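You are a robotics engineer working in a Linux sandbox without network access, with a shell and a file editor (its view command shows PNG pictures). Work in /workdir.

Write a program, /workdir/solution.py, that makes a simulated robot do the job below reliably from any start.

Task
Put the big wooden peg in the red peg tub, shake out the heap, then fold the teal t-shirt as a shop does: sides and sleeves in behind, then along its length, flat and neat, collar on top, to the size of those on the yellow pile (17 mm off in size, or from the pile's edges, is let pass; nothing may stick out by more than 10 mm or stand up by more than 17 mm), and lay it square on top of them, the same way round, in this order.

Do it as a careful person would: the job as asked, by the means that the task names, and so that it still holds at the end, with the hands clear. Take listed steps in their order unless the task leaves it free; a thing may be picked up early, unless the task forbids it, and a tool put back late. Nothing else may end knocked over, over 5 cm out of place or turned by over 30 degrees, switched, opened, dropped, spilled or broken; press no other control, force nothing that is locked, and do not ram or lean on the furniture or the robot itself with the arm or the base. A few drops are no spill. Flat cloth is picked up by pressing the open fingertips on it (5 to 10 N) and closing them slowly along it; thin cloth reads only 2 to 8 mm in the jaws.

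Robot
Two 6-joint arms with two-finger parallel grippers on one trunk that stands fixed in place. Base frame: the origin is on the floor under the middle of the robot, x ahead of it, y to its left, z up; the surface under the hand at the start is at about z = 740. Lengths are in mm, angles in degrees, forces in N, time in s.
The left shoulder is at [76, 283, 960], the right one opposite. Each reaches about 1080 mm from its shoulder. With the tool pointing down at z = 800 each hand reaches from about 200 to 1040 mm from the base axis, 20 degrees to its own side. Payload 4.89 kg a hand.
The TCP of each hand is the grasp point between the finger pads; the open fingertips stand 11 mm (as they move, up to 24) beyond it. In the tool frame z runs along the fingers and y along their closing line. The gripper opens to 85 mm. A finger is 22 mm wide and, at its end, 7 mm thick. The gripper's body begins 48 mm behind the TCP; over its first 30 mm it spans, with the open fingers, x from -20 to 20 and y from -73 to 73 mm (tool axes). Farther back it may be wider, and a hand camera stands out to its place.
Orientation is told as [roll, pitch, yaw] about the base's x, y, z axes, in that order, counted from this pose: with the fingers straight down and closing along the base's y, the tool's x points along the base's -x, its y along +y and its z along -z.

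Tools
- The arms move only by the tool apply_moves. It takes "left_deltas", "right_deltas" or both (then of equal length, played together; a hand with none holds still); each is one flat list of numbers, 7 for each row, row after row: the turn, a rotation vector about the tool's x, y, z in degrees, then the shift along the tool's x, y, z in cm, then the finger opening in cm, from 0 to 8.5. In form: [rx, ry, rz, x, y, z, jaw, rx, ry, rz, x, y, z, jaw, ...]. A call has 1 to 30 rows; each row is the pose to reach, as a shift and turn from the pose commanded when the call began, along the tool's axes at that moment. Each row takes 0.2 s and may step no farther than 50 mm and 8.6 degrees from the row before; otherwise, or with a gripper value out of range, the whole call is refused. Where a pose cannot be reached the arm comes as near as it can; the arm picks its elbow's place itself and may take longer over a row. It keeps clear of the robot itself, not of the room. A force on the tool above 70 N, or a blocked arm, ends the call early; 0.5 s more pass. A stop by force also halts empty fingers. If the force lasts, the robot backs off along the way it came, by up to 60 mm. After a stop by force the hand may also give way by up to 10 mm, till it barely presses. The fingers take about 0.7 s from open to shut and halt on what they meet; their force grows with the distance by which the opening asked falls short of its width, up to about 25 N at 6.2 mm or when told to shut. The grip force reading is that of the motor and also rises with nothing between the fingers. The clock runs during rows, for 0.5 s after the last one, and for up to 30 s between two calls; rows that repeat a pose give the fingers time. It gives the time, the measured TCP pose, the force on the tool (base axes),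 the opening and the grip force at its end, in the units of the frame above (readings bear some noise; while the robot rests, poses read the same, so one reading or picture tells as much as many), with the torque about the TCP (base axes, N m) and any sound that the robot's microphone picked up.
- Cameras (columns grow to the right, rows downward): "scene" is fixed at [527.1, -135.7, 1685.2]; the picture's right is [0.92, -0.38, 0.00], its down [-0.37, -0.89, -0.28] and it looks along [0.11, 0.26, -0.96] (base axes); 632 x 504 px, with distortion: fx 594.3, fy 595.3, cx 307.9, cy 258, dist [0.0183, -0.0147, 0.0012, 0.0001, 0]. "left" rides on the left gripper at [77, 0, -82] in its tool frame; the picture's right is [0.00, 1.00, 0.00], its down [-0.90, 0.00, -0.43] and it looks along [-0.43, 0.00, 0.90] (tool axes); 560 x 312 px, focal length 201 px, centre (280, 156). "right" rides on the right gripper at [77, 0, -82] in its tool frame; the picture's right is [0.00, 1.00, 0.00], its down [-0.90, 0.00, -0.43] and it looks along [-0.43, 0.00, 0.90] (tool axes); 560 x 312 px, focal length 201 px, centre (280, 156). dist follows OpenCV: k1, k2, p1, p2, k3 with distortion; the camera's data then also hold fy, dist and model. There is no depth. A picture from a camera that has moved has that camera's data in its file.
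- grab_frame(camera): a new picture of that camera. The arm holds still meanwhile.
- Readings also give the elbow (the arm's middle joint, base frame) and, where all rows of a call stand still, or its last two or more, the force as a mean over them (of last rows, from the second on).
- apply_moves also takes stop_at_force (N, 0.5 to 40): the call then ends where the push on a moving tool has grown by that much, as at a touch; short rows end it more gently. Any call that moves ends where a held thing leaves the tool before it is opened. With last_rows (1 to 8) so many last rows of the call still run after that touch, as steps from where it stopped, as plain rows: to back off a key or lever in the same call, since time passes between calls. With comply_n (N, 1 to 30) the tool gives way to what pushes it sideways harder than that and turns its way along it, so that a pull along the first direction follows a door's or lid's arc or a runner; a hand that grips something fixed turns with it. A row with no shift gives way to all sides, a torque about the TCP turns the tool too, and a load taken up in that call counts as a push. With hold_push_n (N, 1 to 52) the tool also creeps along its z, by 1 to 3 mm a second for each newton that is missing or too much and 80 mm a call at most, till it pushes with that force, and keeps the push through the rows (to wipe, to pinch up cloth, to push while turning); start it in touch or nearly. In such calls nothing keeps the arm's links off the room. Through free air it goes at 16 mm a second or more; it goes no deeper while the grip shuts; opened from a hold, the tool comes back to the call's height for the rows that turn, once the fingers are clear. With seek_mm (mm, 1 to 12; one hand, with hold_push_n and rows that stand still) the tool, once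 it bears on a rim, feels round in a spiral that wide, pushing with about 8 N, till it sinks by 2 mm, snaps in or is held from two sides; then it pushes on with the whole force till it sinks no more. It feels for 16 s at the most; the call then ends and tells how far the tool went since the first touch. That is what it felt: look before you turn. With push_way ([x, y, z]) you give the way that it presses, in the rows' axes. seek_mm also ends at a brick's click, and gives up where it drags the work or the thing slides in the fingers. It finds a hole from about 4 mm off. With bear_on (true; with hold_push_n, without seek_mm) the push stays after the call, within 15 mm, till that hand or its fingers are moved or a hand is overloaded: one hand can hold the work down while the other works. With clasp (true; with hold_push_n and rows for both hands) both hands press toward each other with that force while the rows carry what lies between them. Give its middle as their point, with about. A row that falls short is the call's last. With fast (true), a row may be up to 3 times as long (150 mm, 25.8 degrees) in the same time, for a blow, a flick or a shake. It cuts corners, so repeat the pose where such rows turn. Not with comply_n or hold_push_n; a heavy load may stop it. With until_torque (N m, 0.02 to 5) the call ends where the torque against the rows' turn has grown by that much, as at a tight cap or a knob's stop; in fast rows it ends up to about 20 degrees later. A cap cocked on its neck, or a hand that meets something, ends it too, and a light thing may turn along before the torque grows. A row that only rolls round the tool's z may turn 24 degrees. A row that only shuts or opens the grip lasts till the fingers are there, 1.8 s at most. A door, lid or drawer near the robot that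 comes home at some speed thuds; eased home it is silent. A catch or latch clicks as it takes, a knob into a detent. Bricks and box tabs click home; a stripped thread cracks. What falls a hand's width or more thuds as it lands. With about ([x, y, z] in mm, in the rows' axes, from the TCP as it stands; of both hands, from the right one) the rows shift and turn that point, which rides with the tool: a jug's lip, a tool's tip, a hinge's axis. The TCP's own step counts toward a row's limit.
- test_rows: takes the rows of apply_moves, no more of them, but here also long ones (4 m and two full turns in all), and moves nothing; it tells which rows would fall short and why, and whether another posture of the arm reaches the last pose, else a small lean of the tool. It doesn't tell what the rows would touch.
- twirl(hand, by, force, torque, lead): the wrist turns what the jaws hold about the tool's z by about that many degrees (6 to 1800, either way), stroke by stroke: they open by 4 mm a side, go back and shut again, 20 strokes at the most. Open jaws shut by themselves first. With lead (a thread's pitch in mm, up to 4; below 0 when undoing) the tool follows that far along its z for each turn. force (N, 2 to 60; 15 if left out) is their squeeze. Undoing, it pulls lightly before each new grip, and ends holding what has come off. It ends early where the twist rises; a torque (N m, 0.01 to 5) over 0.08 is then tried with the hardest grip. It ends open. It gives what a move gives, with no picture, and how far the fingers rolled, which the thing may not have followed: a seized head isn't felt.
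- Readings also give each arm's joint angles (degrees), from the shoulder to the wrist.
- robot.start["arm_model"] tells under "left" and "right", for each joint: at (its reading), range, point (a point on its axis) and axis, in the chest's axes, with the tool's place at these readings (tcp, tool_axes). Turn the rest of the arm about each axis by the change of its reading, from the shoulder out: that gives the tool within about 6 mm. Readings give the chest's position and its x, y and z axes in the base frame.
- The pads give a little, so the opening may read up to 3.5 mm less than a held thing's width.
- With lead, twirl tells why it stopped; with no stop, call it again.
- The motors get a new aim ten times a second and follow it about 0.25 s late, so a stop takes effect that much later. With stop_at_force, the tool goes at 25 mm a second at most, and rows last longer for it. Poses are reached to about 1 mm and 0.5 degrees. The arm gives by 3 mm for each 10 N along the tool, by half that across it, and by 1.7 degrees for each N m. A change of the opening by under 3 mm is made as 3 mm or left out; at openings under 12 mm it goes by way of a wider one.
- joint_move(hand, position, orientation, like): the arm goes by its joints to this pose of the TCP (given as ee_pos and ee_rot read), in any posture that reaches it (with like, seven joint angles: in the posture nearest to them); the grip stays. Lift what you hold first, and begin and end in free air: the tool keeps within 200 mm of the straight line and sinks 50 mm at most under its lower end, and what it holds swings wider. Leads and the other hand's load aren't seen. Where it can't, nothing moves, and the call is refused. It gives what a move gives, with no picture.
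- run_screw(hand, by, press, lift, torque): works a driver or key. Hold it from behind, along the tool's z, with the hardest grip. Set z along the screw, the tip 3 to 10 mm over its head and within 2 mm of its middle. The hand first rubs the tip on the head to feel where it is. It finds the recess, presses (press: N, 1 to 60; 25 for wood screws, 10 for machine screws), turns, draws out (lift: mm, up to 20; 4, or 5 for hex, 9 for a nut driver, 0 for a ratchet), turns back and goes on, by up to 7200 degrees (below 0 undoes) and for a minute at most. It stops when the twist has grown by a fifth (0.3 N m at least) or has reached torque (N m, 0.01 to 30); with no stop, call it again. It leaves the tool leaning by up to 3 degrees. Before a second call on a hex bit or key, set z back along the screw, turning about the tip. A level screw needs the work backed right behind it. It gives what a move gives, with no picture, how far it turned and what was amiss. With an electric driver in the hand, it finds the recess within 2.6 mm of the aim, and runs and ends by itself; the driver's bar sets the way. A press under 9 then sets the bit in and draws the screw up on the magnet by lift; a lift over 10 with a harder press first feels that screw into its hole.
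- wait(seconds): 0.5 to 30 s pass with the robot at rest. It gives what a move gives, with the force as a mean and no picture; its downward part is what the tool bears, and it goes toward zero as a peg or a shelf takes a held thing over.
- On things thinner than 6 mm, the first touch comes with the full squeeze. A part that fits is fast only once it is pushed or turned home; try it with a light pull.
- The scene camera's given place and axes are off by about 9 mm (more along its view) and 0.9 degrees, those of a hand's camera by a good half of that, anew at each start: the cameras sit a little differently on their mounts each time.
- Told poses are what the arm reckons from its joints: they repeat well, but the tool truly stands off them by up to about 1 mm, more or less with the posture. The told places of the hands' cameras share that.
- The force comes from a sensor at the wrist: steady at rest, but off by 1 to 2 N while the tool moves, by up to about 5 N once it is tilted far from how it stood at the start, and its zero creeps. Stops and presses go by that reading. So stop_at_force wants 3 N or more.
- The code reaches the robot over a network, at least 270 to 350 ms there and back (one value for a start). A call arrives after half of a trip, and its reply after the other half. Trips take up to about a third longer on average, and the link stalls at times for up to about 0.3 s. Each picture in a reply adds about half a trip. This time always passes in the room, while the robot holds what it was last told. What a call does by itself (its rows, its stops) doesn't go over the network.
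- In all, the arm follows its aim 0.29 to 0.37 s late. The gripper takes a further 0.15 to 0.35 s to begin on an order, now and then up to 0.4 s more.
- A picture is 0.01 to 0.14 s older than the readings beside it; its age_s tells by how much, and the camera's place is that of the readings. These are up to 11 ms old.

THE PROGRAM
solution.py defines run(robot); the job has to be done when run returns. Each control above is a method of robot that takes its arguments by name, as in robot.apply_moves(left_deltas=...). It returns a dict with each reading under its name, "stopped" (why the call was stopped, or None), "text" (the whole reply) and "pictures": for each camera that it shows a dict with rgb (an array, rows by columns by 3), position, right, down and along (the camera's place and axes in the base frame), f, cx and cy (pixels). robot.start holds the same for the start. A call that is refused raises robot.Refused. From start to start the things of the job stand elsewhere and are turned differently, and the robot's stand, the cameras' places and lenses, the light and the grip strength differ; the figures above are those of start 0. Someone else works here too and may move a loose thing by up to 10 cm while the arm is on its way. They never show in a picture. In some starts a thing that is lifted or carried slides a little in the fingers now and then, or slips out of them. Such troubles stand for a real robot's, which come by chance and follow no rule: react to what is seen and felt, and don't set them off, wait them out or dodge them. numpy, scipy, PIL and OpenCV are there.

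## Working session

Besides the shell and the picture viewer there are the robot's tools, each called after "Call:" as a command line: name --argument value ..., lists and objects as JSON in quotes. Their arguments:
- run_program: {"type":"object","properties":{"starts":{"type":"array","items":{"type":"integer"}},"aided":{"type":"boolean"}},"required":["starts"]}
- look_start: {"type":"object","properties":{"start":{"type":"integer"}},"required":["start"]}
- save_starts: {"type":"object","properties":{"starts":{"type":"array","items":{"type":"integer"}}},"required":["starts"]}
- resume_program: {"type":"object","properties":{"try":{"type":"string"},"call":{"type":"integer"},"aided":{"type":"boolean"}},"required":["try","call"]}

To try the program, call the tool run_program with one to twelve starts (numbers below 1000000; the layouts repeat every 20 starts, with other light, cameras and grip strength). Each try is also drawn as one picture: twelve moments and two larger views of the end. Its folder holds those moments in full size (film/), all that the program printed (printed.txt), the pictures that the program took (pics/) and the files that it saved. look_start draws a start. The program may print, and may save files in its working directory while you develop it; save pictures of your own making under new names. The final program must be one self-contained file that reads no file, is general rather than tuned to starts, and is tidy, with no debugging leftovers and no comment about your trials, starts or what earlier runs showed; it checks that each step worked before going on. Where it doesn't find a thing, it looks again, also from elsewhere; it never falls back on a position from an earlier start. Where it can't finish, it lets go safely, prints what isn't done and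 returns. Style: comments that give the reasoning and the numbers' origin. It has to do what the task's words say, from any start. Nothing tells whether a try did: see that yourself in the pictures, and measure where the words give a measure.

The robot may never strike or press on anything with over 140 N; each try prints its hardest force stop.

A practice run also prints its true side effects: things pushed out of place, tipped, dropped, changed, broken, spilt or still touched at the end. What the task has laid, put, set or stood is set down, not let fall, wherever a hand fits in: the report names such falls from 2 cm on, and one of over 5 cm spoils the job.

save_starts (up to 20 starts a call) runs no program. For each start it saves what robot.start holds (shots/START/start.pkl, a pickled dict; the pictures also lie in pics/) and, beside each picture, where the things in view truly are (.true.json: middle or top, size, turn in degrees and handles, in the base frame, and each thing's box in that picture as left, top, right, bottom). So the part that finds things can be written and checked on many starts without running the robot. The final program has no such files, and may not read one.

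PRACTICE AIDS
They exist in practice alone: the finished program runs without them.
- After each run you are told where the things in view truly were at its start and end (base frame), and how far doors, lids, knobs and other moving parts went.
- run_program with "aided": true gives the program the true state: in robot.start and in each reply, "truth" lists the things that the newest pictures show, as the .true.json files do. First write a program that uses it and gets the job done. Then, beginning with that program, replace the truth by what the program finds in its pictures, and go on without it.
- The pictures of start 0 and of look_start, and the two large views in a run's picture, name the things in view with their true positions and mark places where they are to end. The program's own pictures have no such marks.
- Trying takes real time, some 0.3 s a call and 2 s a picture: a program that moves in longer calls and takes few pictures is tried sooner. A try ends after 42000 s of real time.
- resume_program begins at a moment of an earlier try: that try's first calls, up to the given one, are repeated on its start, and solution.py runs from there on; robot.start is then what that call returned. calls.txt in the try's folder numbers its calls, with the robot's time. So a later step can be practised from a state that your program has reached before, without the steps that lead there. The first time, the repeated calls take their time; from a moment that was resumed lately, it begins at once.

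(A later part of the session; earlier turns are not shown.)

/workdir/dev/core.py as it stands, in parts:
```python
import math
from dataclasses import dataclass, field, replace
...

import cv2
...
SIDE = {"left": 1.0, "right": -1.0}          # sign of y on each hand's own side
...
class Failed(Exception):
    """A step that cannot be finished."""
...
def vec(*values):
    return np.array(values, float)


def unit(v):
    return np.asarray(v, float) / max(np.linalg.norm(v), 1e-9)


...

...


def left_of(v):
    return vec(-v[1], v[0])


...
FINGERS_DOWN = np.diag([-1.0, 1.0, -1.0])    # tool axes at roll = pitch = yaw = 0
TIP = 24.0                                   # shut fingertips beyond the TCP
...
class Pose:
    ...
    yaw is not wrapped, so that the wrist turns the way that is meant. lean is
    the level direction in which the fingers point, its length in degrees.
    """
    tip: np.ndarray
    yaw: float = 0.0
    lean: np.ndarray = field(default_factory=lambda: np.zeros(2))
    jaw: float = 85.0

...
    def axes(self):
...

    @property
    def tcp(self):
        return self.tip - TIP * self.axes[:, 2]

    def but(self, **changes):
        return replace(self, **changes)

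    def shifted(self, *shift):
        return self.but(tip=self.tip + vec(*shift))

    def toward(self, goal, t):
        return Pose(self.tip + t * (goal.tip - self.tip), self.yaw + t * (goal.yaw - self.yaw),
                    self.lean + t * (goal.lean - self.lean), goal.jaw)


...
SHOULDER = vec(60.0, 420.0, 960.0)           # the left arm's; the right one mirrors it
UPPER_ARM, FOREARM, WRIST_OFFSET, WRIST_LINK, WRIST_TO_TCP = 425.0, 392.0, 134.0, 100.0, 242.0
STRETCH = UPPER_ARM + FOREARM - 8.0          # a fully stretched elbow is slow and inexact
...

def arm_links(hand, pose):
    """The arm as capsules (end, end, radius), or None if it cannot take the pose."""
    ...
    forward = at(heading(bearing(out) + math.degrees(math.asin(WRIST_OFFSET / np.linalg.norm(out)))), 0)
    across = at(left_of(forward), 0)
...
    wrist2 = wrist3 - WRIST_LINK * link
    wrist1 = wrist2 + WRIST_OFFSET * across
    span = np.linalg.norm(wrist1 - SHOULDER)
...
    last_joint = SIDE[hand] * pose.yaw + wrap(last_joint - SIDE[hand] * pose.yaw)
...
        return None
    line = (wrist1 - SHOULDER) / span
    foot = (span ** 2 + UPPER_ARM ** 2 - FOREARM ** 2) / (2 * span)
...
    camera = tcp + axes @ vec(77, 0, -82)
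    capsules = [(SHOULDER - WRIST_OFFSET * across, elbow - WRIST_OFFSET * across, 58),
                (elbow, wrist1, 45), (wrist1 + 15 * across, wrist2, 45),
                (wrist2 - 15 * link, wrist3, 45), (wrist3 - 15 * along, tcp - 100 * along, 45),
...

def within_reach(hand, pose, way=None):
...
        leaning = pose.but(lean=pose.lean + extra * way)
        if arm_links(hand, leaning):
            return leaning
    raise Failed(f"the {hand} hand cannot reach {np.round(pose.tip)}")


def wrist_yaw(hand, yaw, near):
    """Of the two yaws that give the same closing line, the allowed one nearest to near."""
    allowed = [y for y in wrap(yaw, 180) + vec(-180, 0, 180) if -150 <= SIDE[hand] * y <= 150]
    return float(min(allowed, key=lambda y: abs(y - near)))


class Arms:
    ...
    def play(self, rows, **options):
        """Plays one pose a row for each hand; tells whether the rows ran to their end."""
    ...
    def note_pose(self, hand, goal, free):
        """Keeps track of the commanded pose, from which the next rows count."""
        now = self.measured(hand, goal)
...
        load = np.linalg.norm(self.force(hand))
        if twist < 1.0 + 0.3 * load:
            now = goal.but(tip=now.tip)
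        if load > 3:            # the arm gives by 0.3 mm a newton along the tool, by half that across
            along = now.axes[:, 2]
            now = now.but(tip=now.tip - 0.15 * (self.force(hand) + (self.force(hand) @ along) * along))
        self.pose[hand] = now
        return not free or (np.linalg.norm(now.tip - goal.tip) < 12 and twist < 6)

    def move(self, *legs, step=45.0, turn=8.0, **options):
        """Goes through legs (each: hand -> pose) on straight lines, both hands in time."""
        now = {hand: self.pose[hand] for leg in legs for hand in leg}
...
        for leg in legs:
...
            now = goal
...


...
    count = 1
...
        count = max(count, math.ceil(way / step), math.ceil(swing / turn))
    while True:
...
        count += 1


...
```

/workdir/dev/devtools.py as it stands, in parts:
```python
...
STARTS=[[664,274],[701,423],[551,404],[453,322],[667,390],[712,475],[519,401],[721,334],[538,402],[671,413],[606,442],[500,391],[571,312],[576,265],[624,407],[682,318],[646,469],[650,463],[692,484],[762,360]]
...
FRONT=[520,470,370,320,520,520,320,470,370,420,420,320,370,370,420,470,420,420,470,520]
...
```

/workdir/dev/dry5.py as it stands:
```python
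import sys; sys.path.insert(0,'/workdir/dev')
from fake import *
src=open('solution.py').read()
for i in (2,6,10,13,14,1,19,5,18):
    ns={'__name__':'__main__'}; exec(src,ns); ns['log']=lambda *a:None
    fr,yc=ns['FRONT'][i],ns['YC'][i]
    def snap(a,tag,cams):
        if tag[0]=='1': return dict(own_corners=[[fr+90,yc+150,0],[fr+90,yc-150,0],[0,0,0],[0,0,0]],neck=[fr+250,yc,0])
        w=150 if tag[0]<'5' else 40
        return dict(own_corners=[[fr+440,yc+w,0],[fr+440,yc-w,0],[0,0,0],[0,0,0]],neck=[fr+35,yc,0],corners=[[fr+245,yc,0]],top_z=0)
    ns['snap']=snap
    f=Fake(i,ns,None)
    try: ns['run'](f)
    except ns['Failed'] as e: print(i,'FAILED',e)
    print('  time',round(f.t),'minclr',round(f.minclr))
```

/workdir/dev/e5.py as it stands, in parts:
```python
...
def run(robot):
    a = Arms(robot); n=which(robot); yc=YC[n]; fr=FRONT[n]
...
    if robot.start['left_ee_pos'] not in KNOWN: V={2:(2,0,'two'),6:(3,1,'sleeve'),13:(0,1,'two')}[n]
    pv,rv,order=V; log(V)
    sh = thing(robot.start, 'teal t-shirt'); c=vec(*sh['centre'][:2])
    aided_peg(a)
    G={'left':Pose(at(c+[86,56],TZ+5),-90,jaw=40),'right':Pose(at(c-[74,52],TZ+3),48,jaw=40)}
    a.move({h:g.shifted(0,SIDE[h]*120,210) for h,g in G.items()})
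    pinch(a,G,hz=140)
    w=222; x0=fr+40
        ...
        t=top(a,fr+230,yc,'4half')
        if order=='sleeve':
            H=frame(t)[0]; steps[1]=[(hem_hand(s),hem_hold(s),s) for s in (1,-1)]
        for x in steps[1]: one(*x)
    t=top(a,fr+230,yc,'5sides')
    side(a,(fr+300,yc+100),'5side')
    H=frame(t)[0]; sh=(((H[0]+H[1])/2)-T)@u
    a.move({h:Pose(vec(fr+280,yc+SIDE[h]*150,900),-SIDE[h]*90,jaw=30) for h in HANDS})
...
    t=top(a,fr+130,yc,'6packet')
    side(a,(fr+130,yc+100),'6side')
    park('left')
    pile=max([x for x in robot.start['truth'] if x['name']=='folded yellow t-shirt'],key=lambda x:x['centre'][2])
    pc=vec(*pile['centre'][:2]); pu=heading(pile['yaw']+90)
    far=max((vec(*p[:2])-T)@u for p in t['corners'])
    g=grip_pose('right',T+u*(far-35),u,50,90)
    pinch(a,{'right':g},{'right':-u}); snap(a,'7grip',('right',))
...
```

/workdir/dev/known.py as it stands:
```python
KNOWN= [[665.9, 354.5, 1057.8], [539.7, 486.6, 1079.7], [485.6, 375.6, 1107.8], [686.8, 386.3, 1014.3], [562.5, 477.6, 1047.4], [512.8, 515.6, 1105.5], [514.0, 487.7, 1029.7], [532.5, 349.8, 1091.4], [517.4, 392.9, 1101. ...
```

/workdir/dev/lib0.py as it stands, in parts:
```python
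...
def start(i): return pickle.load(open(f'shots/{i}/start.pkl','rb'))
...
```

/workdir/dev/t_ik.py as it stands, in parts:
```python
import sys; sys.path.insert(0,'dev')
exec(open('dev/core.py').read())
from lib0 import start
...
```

```bash
cd /workdir; python3 - <<'E'
s=open('dev/core.py').read()
old=s[s.index("def within_reach"):s.index("def wrist_yaw")]
new='''def within_reach(hand, pose, way=None):
    """The pose, leaning as little more as is needed to reach it: radially, or only along way."""
    outward = pose.tip[:2] - SHOULDER[:2] * vec(1, SIDE[hand])
    sign = 1 if np.linalg.norm(outward) > 600 else -1       # away from the shoulder if far, else toward it
    way = sign * (unit(outward) if way is None else unit(way) * math.copysign(1, np.dot(way, outward)))
    for extra in range(0, 72):
        leaning = pose.but(lean=pose.lean + extra * way)
        if arm_links(hand, leaning):
            return leaning
    raise Failed(f"the {hand} hand cannot reach {np.round(pose.tip)}")


'''
s=s.replace(old,new)
s=s.replace("if not 200 < span <= STRETCH","if not FOLDED < span <= STRETCH").replace("STRETCH = UPPER_ARM + FOREARM - 8.0          # a fully stretched elbow is slow and inexact","STRETCH = UPPER_ARM + FOREARM - 8.0          # a fully stretched elbow is slow and inexact\nFOLDED = 230.0                               # nearer than this, the wrist is over the trunk")
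old=s[s.index("    def move(self"):]
new='''    def move(self, *legs, step=45.0, turn=8.0, **options):
        """Goes through legs (each: hand -> pose) on straight lines, both hands in time."""
        now = {hand: self.pose[hand] for leg in legs for hand in leg}
        rows = {hand: [pose] for hand, pose in now.items()}
        for leg in legs:
            goal = {**now, **{hand: within_reach(hand, pose) for hand, pose in leg.items()}}
            for point in between(now, goal, step, turn):
                point = {hand: within_reach(hand, pose) for hand, pose in point.items()}
                for row in between({hand: path[-1] for hand, path in rows.items()}, point, step + 3, turn + 0.4):
                    for hand in rows:
                        rows[hand].append(row[hand])
            now = goal
        return self.play({hand: path[1:] for hand, path in rows.items()}, **options)


def between(start, goal, step, turn):
    """Evenly spaced rows from start to goal, none longer than step (mm) and turn (degrees)."""
    count = 1
    for hand, a in start.items():
        b = goal[hand]
        swing = math.hypot(b.yaw - a.yaw, 1.15 * np.linalg.norm(b.lean - a.lean)) * 1.02
        way = np.linalg.norm(b.tip - a.tip) + TIP * math.radians(np.linalg.norm(b.lean - a.lean))
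        count = max(count, math.ceil(way / step), math.ceil(swing / turn))
    while True:
        rows = [{hand: a.toward(goal[hand], k / count) for hand, a in start.items()} for k in range(count + 1)]
        if all(angle_between(a[hand], b[hand]) <= turn for a, b in zip(rows, rows[1:]) for hand in start):
            return rows[1:]
        count += 1


def angle_between(a, b):
    return math.degrees(math.acos(np.clip((np.trace(a.axes.T @ b.axes) - 1) / 2, -1, 1)))
'''
s=s.replace(old,new)
s=s.replace("        swing = math.hypot(b.yaw - a.yaw, 1.15 * np.linalg.norm(b.lean - a.lean)) * 1.02\n","        swing = math.hypot(b.yaw - a.yaw, np.linalg.norm(b.lean - a.lean))\n")
s=s.replace("twist = math.degrees(Rotation.from_matrix(now.axes.T @ goal.axes).magnitude())","twist = angle_between(now, goal)")
s=s.replace('''    @property
    def axes(self):
        tilt = Rotation.from_rotvec([self.lean[1], -self.lean[0], 0.0], degrees=True)
        return (tilt * Rotation.from_euler("z", self.yaw, degrees=True)).as_matrix() @ FINGERS_DOWN
''','''    @cached_property
    def axes(self):
        tilt = cv2.Rodrigues(np.radians([self.lean[1], -self.lean[0], 0.0]))[0]
        return tilt @ cv2.Rodrigues(np.radians([0.0, 0.0, self.yaw]))[0] @ FINGERS_DOWN
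''').replace("from dataclasses import dataclass, field, replace\n","from dataclasses import dataclass, field, replace\nfrom functools import cached_property\n")
s=s.replace('''def left_of(v):''','''def cross(a, b):
    return vec(a[1] * b[2] - a[2] * b[1], a[2] * b[0] - a[0] * b[2], a[0] * b[1] - a[1] * b[0])


def left_of(v):''').replace("np.cross(","cross(")
open('dev/core.py','w').write(s)
s=open('dev/devtools.py').read().replace("105,150,90","105,110,90"); open('dev/devtools.py','w').write(s)
s=open('dev/e5.py').read().replace("5:(3,1,'hem')","5:(0,1,'hem')").replace("14:(0,1,'sleeve')","14:(3,1,'sleeve')").replace("apart=12","apart=14").replace("SIDE[h]*62","SIDE[h]*66"); open('dev/e5.py','w').write(s)
E
cat dev/core.py dev/devtools.py dev/known.py dev/e5.py > solution.py; time python3 dev/dry5.py
```

```text
2 (0, 0, 'hem') 0
  time 179 minclr 35
6 (1, 0, 'sleeve') 0
  time 180 minclr 34
10 (2, 0, 'hem') 0
  time 182 minclr 35
13 (3, 0, 'two') 0
  time 158 minclr 34
14 (3, 1, 'sleeve') 0
  time 182 minclr 35
1 (2, 1, 'sleeve') 0
  time 182 minclr 35
19 (1, 1, 'hem') 0
  time 178 minclr 35
5 FAILED the right hand cannot reach [952.  44. 743.]
  time 127 minclr 51
18 (1, 0, 'sleeve') 0
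  time 175 minclr 36
real	0m8.093s
user	0m7.523s
sys	0m0.205s
```

```bash
cd /workdir && wc -l dev/*.py solution.py && cat dev/core.py
```

```text
   22 dev/a.py
  107 dev/base.py
  248 dev/core.py
   28 dev/devtools.py
   15 dev/dry5.py
   27 dev/e1.py
   51 dev/e2.py
   54 dev/e3.py
  136 dev/e5.py
   34 dev/fake.py
    1 dev/known.py
   52 dev/lib0.py
   22 dev/montage.py
    3 dev/sheet.py
   17 dev/t_ik.py
  413 solution.py
 1230 total
import math
from dataclasses import dataclass, field, replace
from functools import cached_property

import cv2
import numpy as np
from scipy import ndimage, optimize
from scipy.spatial.transform import Rotation

HANDS = ("left", "right")
SIDE = {"left": 1.0, "right": -1.0}          # sign of y on each hand's own side
OTHER = {"left": "right", "right": "left"}


class Failed(Exception):
    """A step that cannot be finished."""


# ---------------------------------------------------------------- geometry

def vec(*values):
    return np.array(values, float)


def unit(v):
    return np.asarray(v, float) / max(np.linalg.norm(v), 1e-9)


def heading(degrees):
    return vec(math.cos(math.radians(degrees)), math.sin(math.radians(degrees)))


def bearing(v):
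    return math.degrees(math.atan2(v[1], v[0]))


def cross(a, b):
    return vec(a[1] * b[2] - a[2] * b[1], a[2] * b[0] - a[0] * b[2], a[0] * b[1] - a[1] * b[0])


def left_of(v):
    return vec(-v[1], v[0])


def wrap(angle, period=360.0):
    return (angle + period / 2) % period - period / 2


def at(xy, z):
    return vec(xy[0], xy[1], z)


# ---------------------------------------------------------------- the arms

FINGERS_DOWN = np.diag([-1.0, 1.0, -1.0])    # tool axes at roll = pitch = yaw = 0
TIP = 24.0                                   # shut fingertips beyond the TCP


@dataclass(frozen=True)
class Pose:
    """A hand's pose, told by the place of its shut fingertips.

    yaw is not wrapped, so that the wrist turns the way that is meant. lean is
    the level direction in which the fingers point, its length in degrees.
    """
    tip: np.ndarray
    yaw: float = 0.0
    lean: np.ndarray = field(default_factory=lambda: np.zeros(2))
    jaw: float = 85.0

    @cached_property
    def axes(self):
        tilt = cv2.Rodrigues(np.radians([self.lean[1], -self.lean[0], 0.0]))[0]
        return tilt @ cv2.Rodrigues(np.radians([0.0, 0.0, self.yaw]))[0] @ FINGERS_DOWN

    @property
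    def tcp(self):
        return self.tip - TIP * self.axes[:, 2]

    def but(self, **changes):
        return replace(self, **changes)

    def shifted(self, *shift):
        return self.but(tip=self.tip + vec(*shift))

    def toward(self, goal, t):
        return Pose(self.tip + t * (goal.tip - self.tip), self.yaw + t * (goal.yaw - self.yaw),
                    self.lean + t * (goal.lean - self.lean), goal.jaw)


# Link lengths, read off robot.start["arm_model"].
SHOULDER = vec(60.0, 420.0, 960.0)           # the left arm's; the right one mirrors it
UPPER_ARM, FOREARM, WRIST_OFFSET, WRIST_LINK, WRIST_TO_TCP = 425.0, 392.0, 134.0, 100.0, 242.0
STRETCH = UPPER_ARM + FOREARM - 8.0          # a fully stretched elbow is slow and inexact
FOLDED = 230.0                               # nearer than this, the wrist is over the trunk


def arm_links(hand, pose):
    """The arm as capsules (end, end, radius), or None if it cannot take the pose."""
    mirror = vec(1.0, SIDE[hand], 1.0)
    axes = pose.axes * mirror[:, None]
    tcp, along = pose.tcp * mirror, axes[:, 2]
    wrist3 = tcp - WRIST_TO_TCP * along
    out = (wrist3 - SHOULDER)[:2]
    if np.linalg.norm(out) < 2 * WRIST_OFFSET:
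        return None
    forward = at(heading(bearing(out) + math.degrees(math.asin(WRIST_OFFSET / np.linalg.norm(out)))), 0)
    across = at(left_of(forward), 0)
    link = unit(cross(along, across))
    wrist2 = wrist3 - WRIST_LINK * link
    wrist1 = wrist2 + WRIST_OFFSET * across
    span = np.linalg.norm(wrist1 - SHOULDER)
    last_joint = math.degrees(math.atan2(-axes[:, 0] @ cross(link, along), -axes[:, 0] @ link))
    last_joint = SIDE[hand] * pose.yaw + wrap(last_joint - SIDE[hand] * pose.yaw)
    if not FOLDED < span <= STRETCH or abs(last_joint) > 168:
        return None
    line = (wrist1 - SHOULDER) / span
    foot = (span ** 2 + UPPER_ARM ** 2 - FOREARM ** 2) / (2 * span)
    elbow = SHOULDER + foot * line + math.sqrt(UPPER_ARM ** 2 - foot ** 2) * cross(line, across)
    camera = tcp + axes @ vec(77, 0, -82)
    capsules = [(SHOULDER - WRIST_OFFSET * across, elbow - WRIST_OFFSET * across, 58),
                (elbow, wrist1, 45), (wrist1 + 15 * across, wrist2, 45),
                (wrist2 - 15 * link, wrist3, 45), (wrist3 - 15 * along, tcp - 100 * along, 45),
                (tcp - 60 * along - 45 * axes[:, 1], tcp - 60 * along + 45 * axes[:, 1], 24),
                (tcp - 40 * along, tcp + 10 * along, 16 + pose.jaw / 2), (tcp - 95 * along, camera, 24)]
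    return [(a * mirror, b * mirror, radius) for a, b, radius in capsules]


def arm_clearance(poses):
    """The gap between the two arms; far below zero if one cannot take its pose."""
    balls = []
    for hand in HANDS:
        links = arm_links(hand, poses[hand])
        if links is None:
            return -1000.0
        balls.append(np.array([[*(a + t * (b - a)), radius] for a, b, radius in links
                               for t in np.linspace(0, 1, 2 + int(np.linalg.norm(b - a) / 30))]))
    left, right = balls
    gaps = np.linalg.norm(left[:, None, :3] - right[None, :, :3], axis=2) - left[:, 3:] - right[:, 3]
    return float(gaps.min())


def within_reach(hand, pose, way=None):
    """The pose, leaning as little more as is needed to reach it: radially, or only along way."""
    outward = pose.tip[:2] - SHOULDER[:2] * vec(1, SIDE[hand])
    sign = 1 if np.linalg.norm(outward) > 600 else -1       # away from the shoulder if far, else toward it
    way = sign * (unit(outward) if way is None else unit(way) * math.copysign(1, np.dot(way, outward)))
    for extra in range(0, 72):
        leaning = pose.but(lean=pose.lean + extra * way)
        if arm_links(hand, leaning):
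            return leaning
    raise Failed(f"the {hand} hand cannot reach {np.round(pose.tip)}")


def wrist_yaw(hand, yaw, near):
    """Of the two yaws that give the same closing line, the allowed one nearest to near."""
    allowed = [y for y in wrap(yaw, 180) + vec(-180, 0, 180) if -150 <= SIDE[hand] * y <= 150]
    return float(min(allowed, key=lambda y: abs(y - near)))


class Arms:
    """Moves the hands through poses in the base frame."""

    def __init__(self, robot):
        self.robot, self.reply, self.pose = robot, robot.start, {}
        for hand in HANDS:
            self.pose[hand] = self.measured(hand, Pose(np.zeros(3)))

    def measured(self, hand, like):
        turn = Rotation.from_euler("xyz", self.reply[hand + "_ee_rot"], degrees=True)
        along = turn.apply([0.0, 0.0, -1.0])
        lean = unit(along[:2]) * math.degrees(math.acos(np.clip(-along[2], -1, 1)))
        spin = Rotation.from_rotvec([-lean[1], lean[0], 0.0], degrees=True) * turn
        yaw = like.yaw + wrap(spin.as_rotvec(degrees=True)[2] - like.yaw)
        return Pose(vec(*self.reply[hand + "_ee_pos"]) + TIP * along, yaw, lean, like.jaw)

    def force(self, hand):
        return vec(*self.reply[hand + "_wrist_force"])

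    def gap(self, hand):
        return self.reply[hand + "_finger_gap"]

    def play(self, rows, **options):
        """Plays one pose a row for each hand; tells whether the rows ran to their end."""
        count = max(len(path) for path in rows.values())
        for first in range(0, count, 30):
            deltas, last = {}, {}
            for hand, path in rows.items():
                axes, origin, numbers = self.pose[hand].axes, self.pose[hand].tcp, []
                for k in range(first, min(count, first + 30)):
                    last[hand] = pose = path[min(k, len(path) - 1)]
                    numbers += [*Rotation.from_matrix(axes.T @ pose.axes).as_rotvec(degrees=True),
                                *(axes.T @ (pose.tcp - origin) / 10), pose.jaw / 10]
                deltas[hand + "_deltas"] = [float(x) for x in numbers]
            self.reply = self.robot.apply_moves(**deltas, **options)
            arrived = not self.reply["stopped"]
            for hand, goal in last.items():
                arrived &= self.note_pose(hand, goal, free=not options.keys() & {"hold_push_n", "stop_at_force"})
            if not arrived:
                log("  not arrived:", self.reply["stopped"], [l for l in self.reply["text"].split("\n") if ":" not in l[:45]], {h: (np.round(g.tip), np.round(self.pose[h].tip)) for h, g in last.items()})  # DEV
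                return False
        return True

    def note_pose(self, hand, goal, free):
        """Keeps track of the commanded pose, from which the next rows count."""
        now = self.measured(hand, goal)
        twist = angle_between(now, goal)
        load = np.linalg.norm(self.force(hand))
        if twist < 1.0 + 0.3 * load:
            now = goal.but(tip=now.tip)
        if load > 3:            # the arm gives by 0.3 mm a newton along the tool, by half that across
            along = now.axes[:, 2]
            now = now.but(tip=now.tip - 0.15 * (self.force(hand) + (self.force(hand) @ along) * along))
        self.pose[hand] = now
        return not free or (np.linalg.norm(now.tip - goal.tip) < 12 and twist < 6)

    def move(self, *legs, step=45.0, turn=8.0, **options):
        """Goes through legs (each: hand -> pose) on straight lines, both hands in time."""
        now = {hand: self.pose[hand] for leg in legs for hand in leg}
        rows = {hand: [pose] for hand, pose in now.items()}
        for leg in legs:
            goal = {**now, **{hand: within_reach(hand, pose) for hand, pose in leg.items()}}
            for point in between(now, goal, step, turn):
                point = {hand: within_reach(hand, pose) for hand, pose in point.items()}
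                for row in between({hand: path[-1] for hand, path in rows.items()}, point, step + 3, turn + 0.4):
                    for hand in rows:
                        rows[hand].append(row[hand])
            now = goal
        return self.play({hand: path[1:] for hand, path in rows.items()}, **options)


def between(start, goal, step, turn):
    """Evenly spaced rows from start to goal, none longer than step (mm) and turn (degrees)."""
    count = 1
    for hand, a in start.items():
        b = goal[hand]
        swing = math.hypot(b.yaw - a.yaw, np.linalg.norm(b.lean - a.lean))
        way = np.linalg.norm(b.tip - a.tip) + TIP * math.radians(np.linalg.norm(b.lean - a.lean))
        count = max(count, math.ceil(way / step), math.ceil(swing / turn))
    while True:
        rows = [{hand: a.toward(goal[hand], k / count) for hand, a in start.items()} for k in range(count + 1)]
        if all(angle_between(a[hand], b[hand]) <= turn for a, b in zip(rows, rows[1:]) for hand in start):
            return rows[1:]
        count += 1


def angle_between(a, b):
    return math.degrees(math.acos(np.clip((np.trace(a.axes.T @ b.axes) - 1) / 2, -1, 1)))
```

```bash
cd /workdir && cat dev/devtools.py dev/known.py dev/e5.py
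```

```text
import time
T0=time.time()
def log(*a):
    with open('log.txt','a') as f: print(*a,file=f)
def thing(r, name):
    t = r.get("truth")
    for x in t or []:
        if x["name"] == name: return x
def tee(r):
    t=thing(r,'teal t-shirt')
    return None if t is None else {k:t[k] for k in ('own_corners','neck','top_z','lies_open','corners')}
def say(a,tag):
    r=a.reply
    log(tag,'t',r['t'],'w%.0f'%(time.time()-T0),*[f"| {h[0]} {np.round(a.pose[h].tip).tolist()} y{a.pose[h].yaw:.0f} l{np.round(a.pose[h].lean).tolist()} F{r[h+'_wrist_force']} gap {r[h+'_finger_gap']} g{r[h+'_grip_force']}" for h in HANDS],'clr %.0f'%arm_clearance(a.pose))
def snap(a,tag,cams):
    for c in cams:
        r=a.robot.grab_frame(camera=c); p=r['pictures'][c]
        cv2.imwrite(f'{tag}_{c}.png',p['rgb'][:,:,::-1])
        import json; json.dump({k:(v.tolist() if hasattr(v,'tolist') else v) for k,v in p.items() if k!='rgb'},open(f'{tag}_{c}.json','w'))
        if thing(r,'teal t-shirt'): a.tee=thing(r,'teal t-shirt')
    log(tag,tee(r)); return a.tee
STARTS=[[664,274],[701,423],[551,404],[453,322],[667,390],[712,475],[519,401],[721,334],[538,402],[671,413],[606,442],[500,391],[571,312],[576,265],[624,407],[682,318],[646,469],[650,463],[692,484],[762,360]]
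YC=[-30,60,90,-25,105,110,90,0,115,110,140,90,15,-50,115,20,140,145,170,60]
FRONT=[520,470,370,320,520,520,320,470,370,420,420,320,370,370,420,470,420,420,470,520]
def which(robot):
    t=thing(robot.start,'red peg tub')['centre']
    return min(range(20),key=lambda i:np.hypot(STARTS[i][0]-t[0],STARTS[i][1]-t[1]))
KNOWN= [[665.9, 354.5, 1057.8], [539.7, 486.6, 1079.7], [485.6, 375.6, 1107.8], [686.8, 386.3, 1014.3], [562.5, 477.6, 1047.4], [512.8, 515.6, 1105.5], [514.0, 487.7, 1029.7], [532.5, 349.8, 1091.4], [517.4, 392.9, 1101.5], [585.6, 515.8, 1076.2], [444.5, 448.3, 1062.3], [617.9, 515.1, 1016.5], [647.3, 317.8, 1110.4], [590.4, 226.3, 1006.7], [486.4, 427.6, 1110.7], [489.9, 272.8, 1074.4], [460.0, 394.5, 1025.6], [602.6, 474.6, 1070.2], [505.0, 379.0, 1031.2], [653.8, 335.3, 1039.0]]
TZ=740.0
def pair(x,yc,w,z,j=0,yl=-90):
    return {h:within_reach(h,Pose(vec(x,yc+SIDE[h]*w,z),SIDE[h]*yl,jaw=j),vec(1,0)) for h in HANDS}
def aided_peg(a):
    st=a.robot.start
    peg = thing(st, 'big wooden peg'); tub = thing(st, 'red peg tub')
    p = vec(*peg['centre']); yaw = wrap(peg['yaw'],180)
    P=Pose(at(p,742),yaw,jaw=50)
    a.move({'left':P.shifted(0,0,110),'right':Pose(vec(500,-350,1076))},{'left':P})
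    a.move({'left':P.but(jaw=0)})
    t = vec(*tub['centre']); T=Pose(at(t,748),wrap(tub['yaw']+90,180),jaw=0)
    a.move({'left':P.shifted(0,0,100).but(jaw=0)},{'left':T.shifted(0,0,100)},{'left':T})
    a.move({'left':T.but(jaw=36)})
    a.move({'left':T.shifted(0,0,170).but(jaw=36)})
def grip_pose(h,hold,n,j,near,z=TZ+3,lean=(0,0)):
    yaw=wrist_yaw(h,bearing(n)-90,near)
    return within_reach(h,Pose(at(hold+n*j/2,z),yaw,vec(*lean),j),left_of(n))
def pinch(a,grips,slide=None,hz=70):
    G={h:g.shifted(0,0,11*math.sin(math.radians(np.linalg.norm(g.lean)))) for h,g in grips.items()}
    a.move({h:within_reach(h,g.shifted(0,0,hz)) for h,g in G.items()},G)
    rows={}
    for h in G:
        p=a.pose[h]; s=np.zeros(2) if not slide else slide[h]
        js=[p.jaw,p.jaw]+list(np.arange(p.jaw-6,11,-6))
        rows[h]=[p.but(tip=p.tip+at(s*(p.jaw-j)/2,0),jaw=j) for j in js]
        rows[h].append(p.but(tip=p.tip+at(s*(p.jaw-4)/2,0),jaw=0)); rows[h].append(rows[h][-1])
    a.play(rows,hold_push_n=7); say(a,'pinched')
def top(a,xc,yc,tag,cams=('left',)):
    up={h:a.pose[h].but(tip=at(a.pose[h].tip,max(a.pose[h].tip[2],880))) for h in HANDS}
    up={h:within_reach(h,p) for h,p in up.items()}
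    a.move(up,{'left':within_reach('left',Pose(vec(xc-60,yc,1130),0,vec(-10,0))),'right':Pose(vec(xc-100,yc-330,1050),0,jaw=85)})
    return snap(a,tag,cams)
def side(a,p,tag):
    P=Pose(vec(p[0],p[1]+40,830),-90,vec(0,-35))
    try: P=within_reach('left',P)
    except Failed: return
    a.move({'left':P.shifted(0,0,90)},{'left':P}); snap(a,tag,('left',))
def fold(a,holds,line,n,roll,j,peak,lean,zend,near,step=18,apart=0):
    lv={h:(left_of(n)*apart*(-1 if left_of(n)[1]*SIDE[h]>0 else 1)) for h in holds}
    G={h:grip_pose(h,H,n,j,near[h],lean=lv[h]) for h,H in holds.items()}
    if len(G)==2: log('clr',arm_clearance(G))
    pinch(a,G,{h:-n for h in holds})
    rows={h:[] for h in holds}
    N=max(8,int(max((H-line)@n for H in holds.values())*2.6/step))
    for h,H in holds.items():
        p=a.pose[h]; d=(H-line)@n; T=H-n*(2*d-roll)
        for k in range(1,N+1):
            t=k/N; s=(1-math.cos(math.pi*t))/2
            q=p.but(tip=at(p.tip[:2]+(T-p.tip[:2])*s,p.tip[2]+(zend-p.tip[2])*s+peak*d*math.sin(math.pi*t)),lean=p.lean*(1-t)+(lv[h]+n*lean)*t)
            rows[h].append(within_reach(h,q))
    a.move(*[{h:rows[h][k] for h in rows} for k in range(N)]); say(a,'folded')
    a.move({h:a.pose[h].but(jaw=26) for h in holds})
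    a.move({h:a.pose[h].but(tip=a.pose[h].tip+at(-n*25,3)) for h in holds},{h:within_reach(h,a.pose[h].but(tip=a.pose[h].tip+at(-n*40,70))) for h in holds},step=20)
def frame(t):
    H=sorted([vec(*p[:2]) for p in t['own_corners'][:2]],key=lambda p:-p[1])
    mid=(H[0]+H[1])/2; u=unit(mid-vec(*t['neck'][:2]))
    return H,mid,u,left_of(u)
def run(robot):
    a = Arms(robot); n=which(robot); yc=YC[n]; fr=FRONT[n]
    V={2:(0,0,'hem'),6:(1,0,'sleeve'),10:(2,0,'hem'),13:(3,0,'two'),14:(3,1,'sleeve'),1:(2,1,'sleeve'),19:(1,1,'hem'),5:(0,1,'hem'),18:(1,0,'sleeve')}[n]
    if robot.start['left_ee_pos'] not in KNOWN: V={2:(2,0,'two'),6:(3,1,'sleeve'),13:(0,1,'two')}[n]
    pv,rv,order=V; log(V)
    sh = thing(robot.start, 'teal t-shirt'); c=vec(*sh['centre'][:2])
    aided_peg(a)
    G={'left':Pose(at(c+[86,56],TZ+5),-90,jaw=40),'right':Pose(at(c-[74,52],TZ+3),48,jaw=40)}
    a.move({h:g.shifted(0,SIDE[h]*120,210) for h,g in G.items()})
    pinch(a,G,hz=140)
    w=222; x0=fr+40
    a.move({h:a.pose[h].shifted(0,0,130) for h in HANDS},pair(x0,yc,w,1125)); say(a,'lifted')
    a.move(*[pair(x0,yc,w,z) for z in (1245,1245,1125,1125,1245,1245,1125,1125)],step=140,turn=24,fast=True)
    a.move(pair(x0-20,yc,w,1050),pair(x0+300,yc,w,760)); say(a,'laid')
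    a.move({h:a.pose[h].but(jaw=50) for h in HANDS})
    t=top(a,fr+220,yc,'1pass1')
    H,mid,u,v=frame(t); e=unit(H[0]-H[1]); u=left_of(e)
    G={}
    for h,P in zip(HANDS,H):
        s=SIDE[h]
        if pv<2: g=(16,24)[pv]; G[h]=grip_pose(h,P-e*s*16-u*g,u,30,-s*90); w=136
        else:
            g=(26,36)[pv-2]; d=unit(u+e*s); G[h]=grip_pose(h,P-d*g,d,g+6,-s*45); w=152-g*0.707
    pinch(a,G); snap(a,'2pinch',HANDS)
    yl=-90 if pv<2 else -135
    xe=fr+15+430-(8,12,15,22)[pv]
    a.move(pair(mid[0]+60,yc,w,950,yl=-90),pair(fr+20,yc,w,1215,yl=yl)); say(a,'hang')
    a.move(*[pair(fr+20,yc,w,z,yl=yl) for z in (1290,1290,1200,1200,1290,1290,1200,1200)],step=140,turn=24,fast=True)
    a.move(pair(fr-50,yc,w,1200,yl=yl),pair(fr-50,yc,w,880,yl=yl),pair(fr+50,yc,w,800,yl=yl),pair(xe-60,yc,w,775,yl=yl),pair(xe,yc,w,(748,770)[rv],yl=yl)); say(a,'laid')
    a.move({h:a.pose[h].but(jaw=30) for h in HANDS})
    if rv==0: a.move({h:within_reach(h,a.pose[h].shifted(35,0,0)) for h in HANDS},step=15)
    t=top(a,fr+230,yc,'3flat')
    side(a,(fr+400,yc+150),'3side')
    H,mid,u,v=frame(t); T=vec(*t['neck'][:2])-u*20; W=185
    S=sorted([vec(*p[:2]) for p in t['own_corners'][2:]],key=lambda p:-p[1])
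    def hem_hold(s): return H[0 if s>0 else 1]-u*18-v*s*22
    def sleeve_hold(s): return T+u*140+v*s*172
    def hem_hand(s): return 'left' if s>0 or (hem_hold(s)[1]>0 and fr>430) else 'right'
    def park(h): a.move({h:Pose(vec(fr+80,yc+SIDE[h]*330,950),-SIDE[h]*0,jaw=30)})
    def one(h,P,s):
        o=OTHER[h]
        if abs(a.pose[o].tip[1]-yc)<300: park(o)
        fold(a,{h:P},T+v*s*W/2,v*s,8,30,0.7,30,TZ+16,{h:0})
    if order=='two':
        for s,near_h in ((1,'right'),(-1,'left')):
            holds={near_h:sleeve_hold(s),OTHER[near_h]:hem_hold(s)}
            a.move({h:Pose(vec(fr+150,yc+SIDE[h]*250,930),0,jaw=30) for h in HANDS})
            near_h=OTHER[near_h]; holds={near_h:sleeve_hold(s),OTHER[near_h]:hem_hold(s)}
            fold(a,holds,T+v*s*W/2,v*s,8,30,0.7,30,TZ+16,{h:0 for h in HANDS})
    else:
        steps=[[(hem_hand(s),hem_hold(s),s) for s in (1,-1)],[(h,sleeve_hold(SIDE[h]),SIDE[h]) for h in ('right','left')]]
        if order=='sleeve': steps=steps[::-1]
        for x in steps[0]: one(*x)
        t=top(a,fr+230,yc,'4half')
        if order=='sleeve':
            H=frame(t)[0]; steps[1]=[(hem_hand(s),hem_hold(s),s) for s in (1,-1)]
        for x in steps[1]: one(*x)
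    t=top(a,fr+230,yc,'5sides')
    side(a,(fr+300,yc+100),'5side')
    H=frame(t)[0]; sh=(((H[0]+H[1])/2)-T)@u
    a.move({h:Pose(vec(fr+280,yc+SIDE[h]*150,900),-SIDE[h]*90,jaw=30) for h in HANDS})
    fold(a,{h:T+u*(sh-26)+v*SIDE[h]*66 for h in HANDS},T+u*229,u,14,36,0.7,40,TZ+26,{h:-SIDE[h]*90 for h in HANDS},step=30,apart=14)
    t=top(a,fr+130,yc,'6packet')
    side(a,(fr+130,yc+100),'6side')
    park('left')
    pile=max([x for x in robot.start['truth'] if x['name']=='folded yellow t-shirt'],key=lambda x:x['centre'][2])
    pc=vec(*pile['centre'][:2]); pu=heading(pile['yaw']+90)
    far=max((vec(*p[:2])-T)@u for p in t['corners'])
    g=grip_pose('right',T+u*(far-35),u,50,90)
    pinch(a,{'right':g},{'right':-u}); snap(a,'7grip',('right',))
    p=a.pose['right']; end=pc-pu*(114-15); yaw=wrist_yaw('right',bearing(pu)-90,p.yaw); Lh=205
    R=lambda q:{'right':within_reach('right',q)}
    a.move(R(p.but(tip=p.tip+at(-u*90,150))),R(p.but(tip=p.tip+at(-u*130,290),lean=np.zeros(2))),R(Pose(at(end+pu*(Lh+50),791+Lh+25),yaw,jaw=0)),step=30); say(a,'over')
    a.move({'left':Pose(vec(pc[0]+50,pc[1]+330,900),-90,vec(0,-50))}); snap(a,'8hang',('left',))
    a.move(R(Pose(at(end+pu*35,791+35),yaw,pu*30,0)),R(Pose(at(end,791+14),yaw,pu*40,0)),step=25); say(a,'on pile')
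    a.move({'right':a.pose['right'].but(jaw=40)})
    p=a.pose['right']; a.move({'right':p.but(tip=p.tip+at(-pu*40,10))},{'right':p.but(tip=p.tip+at(-pu*60,100))},step=20)
    a.move({'right':within_reach('right',Pose(at(pc-[40,0],1050),0,vec(-10,0)))}); t=snap(a,'9end',('right','left'))
    print(n,V,t['top_z'])
```

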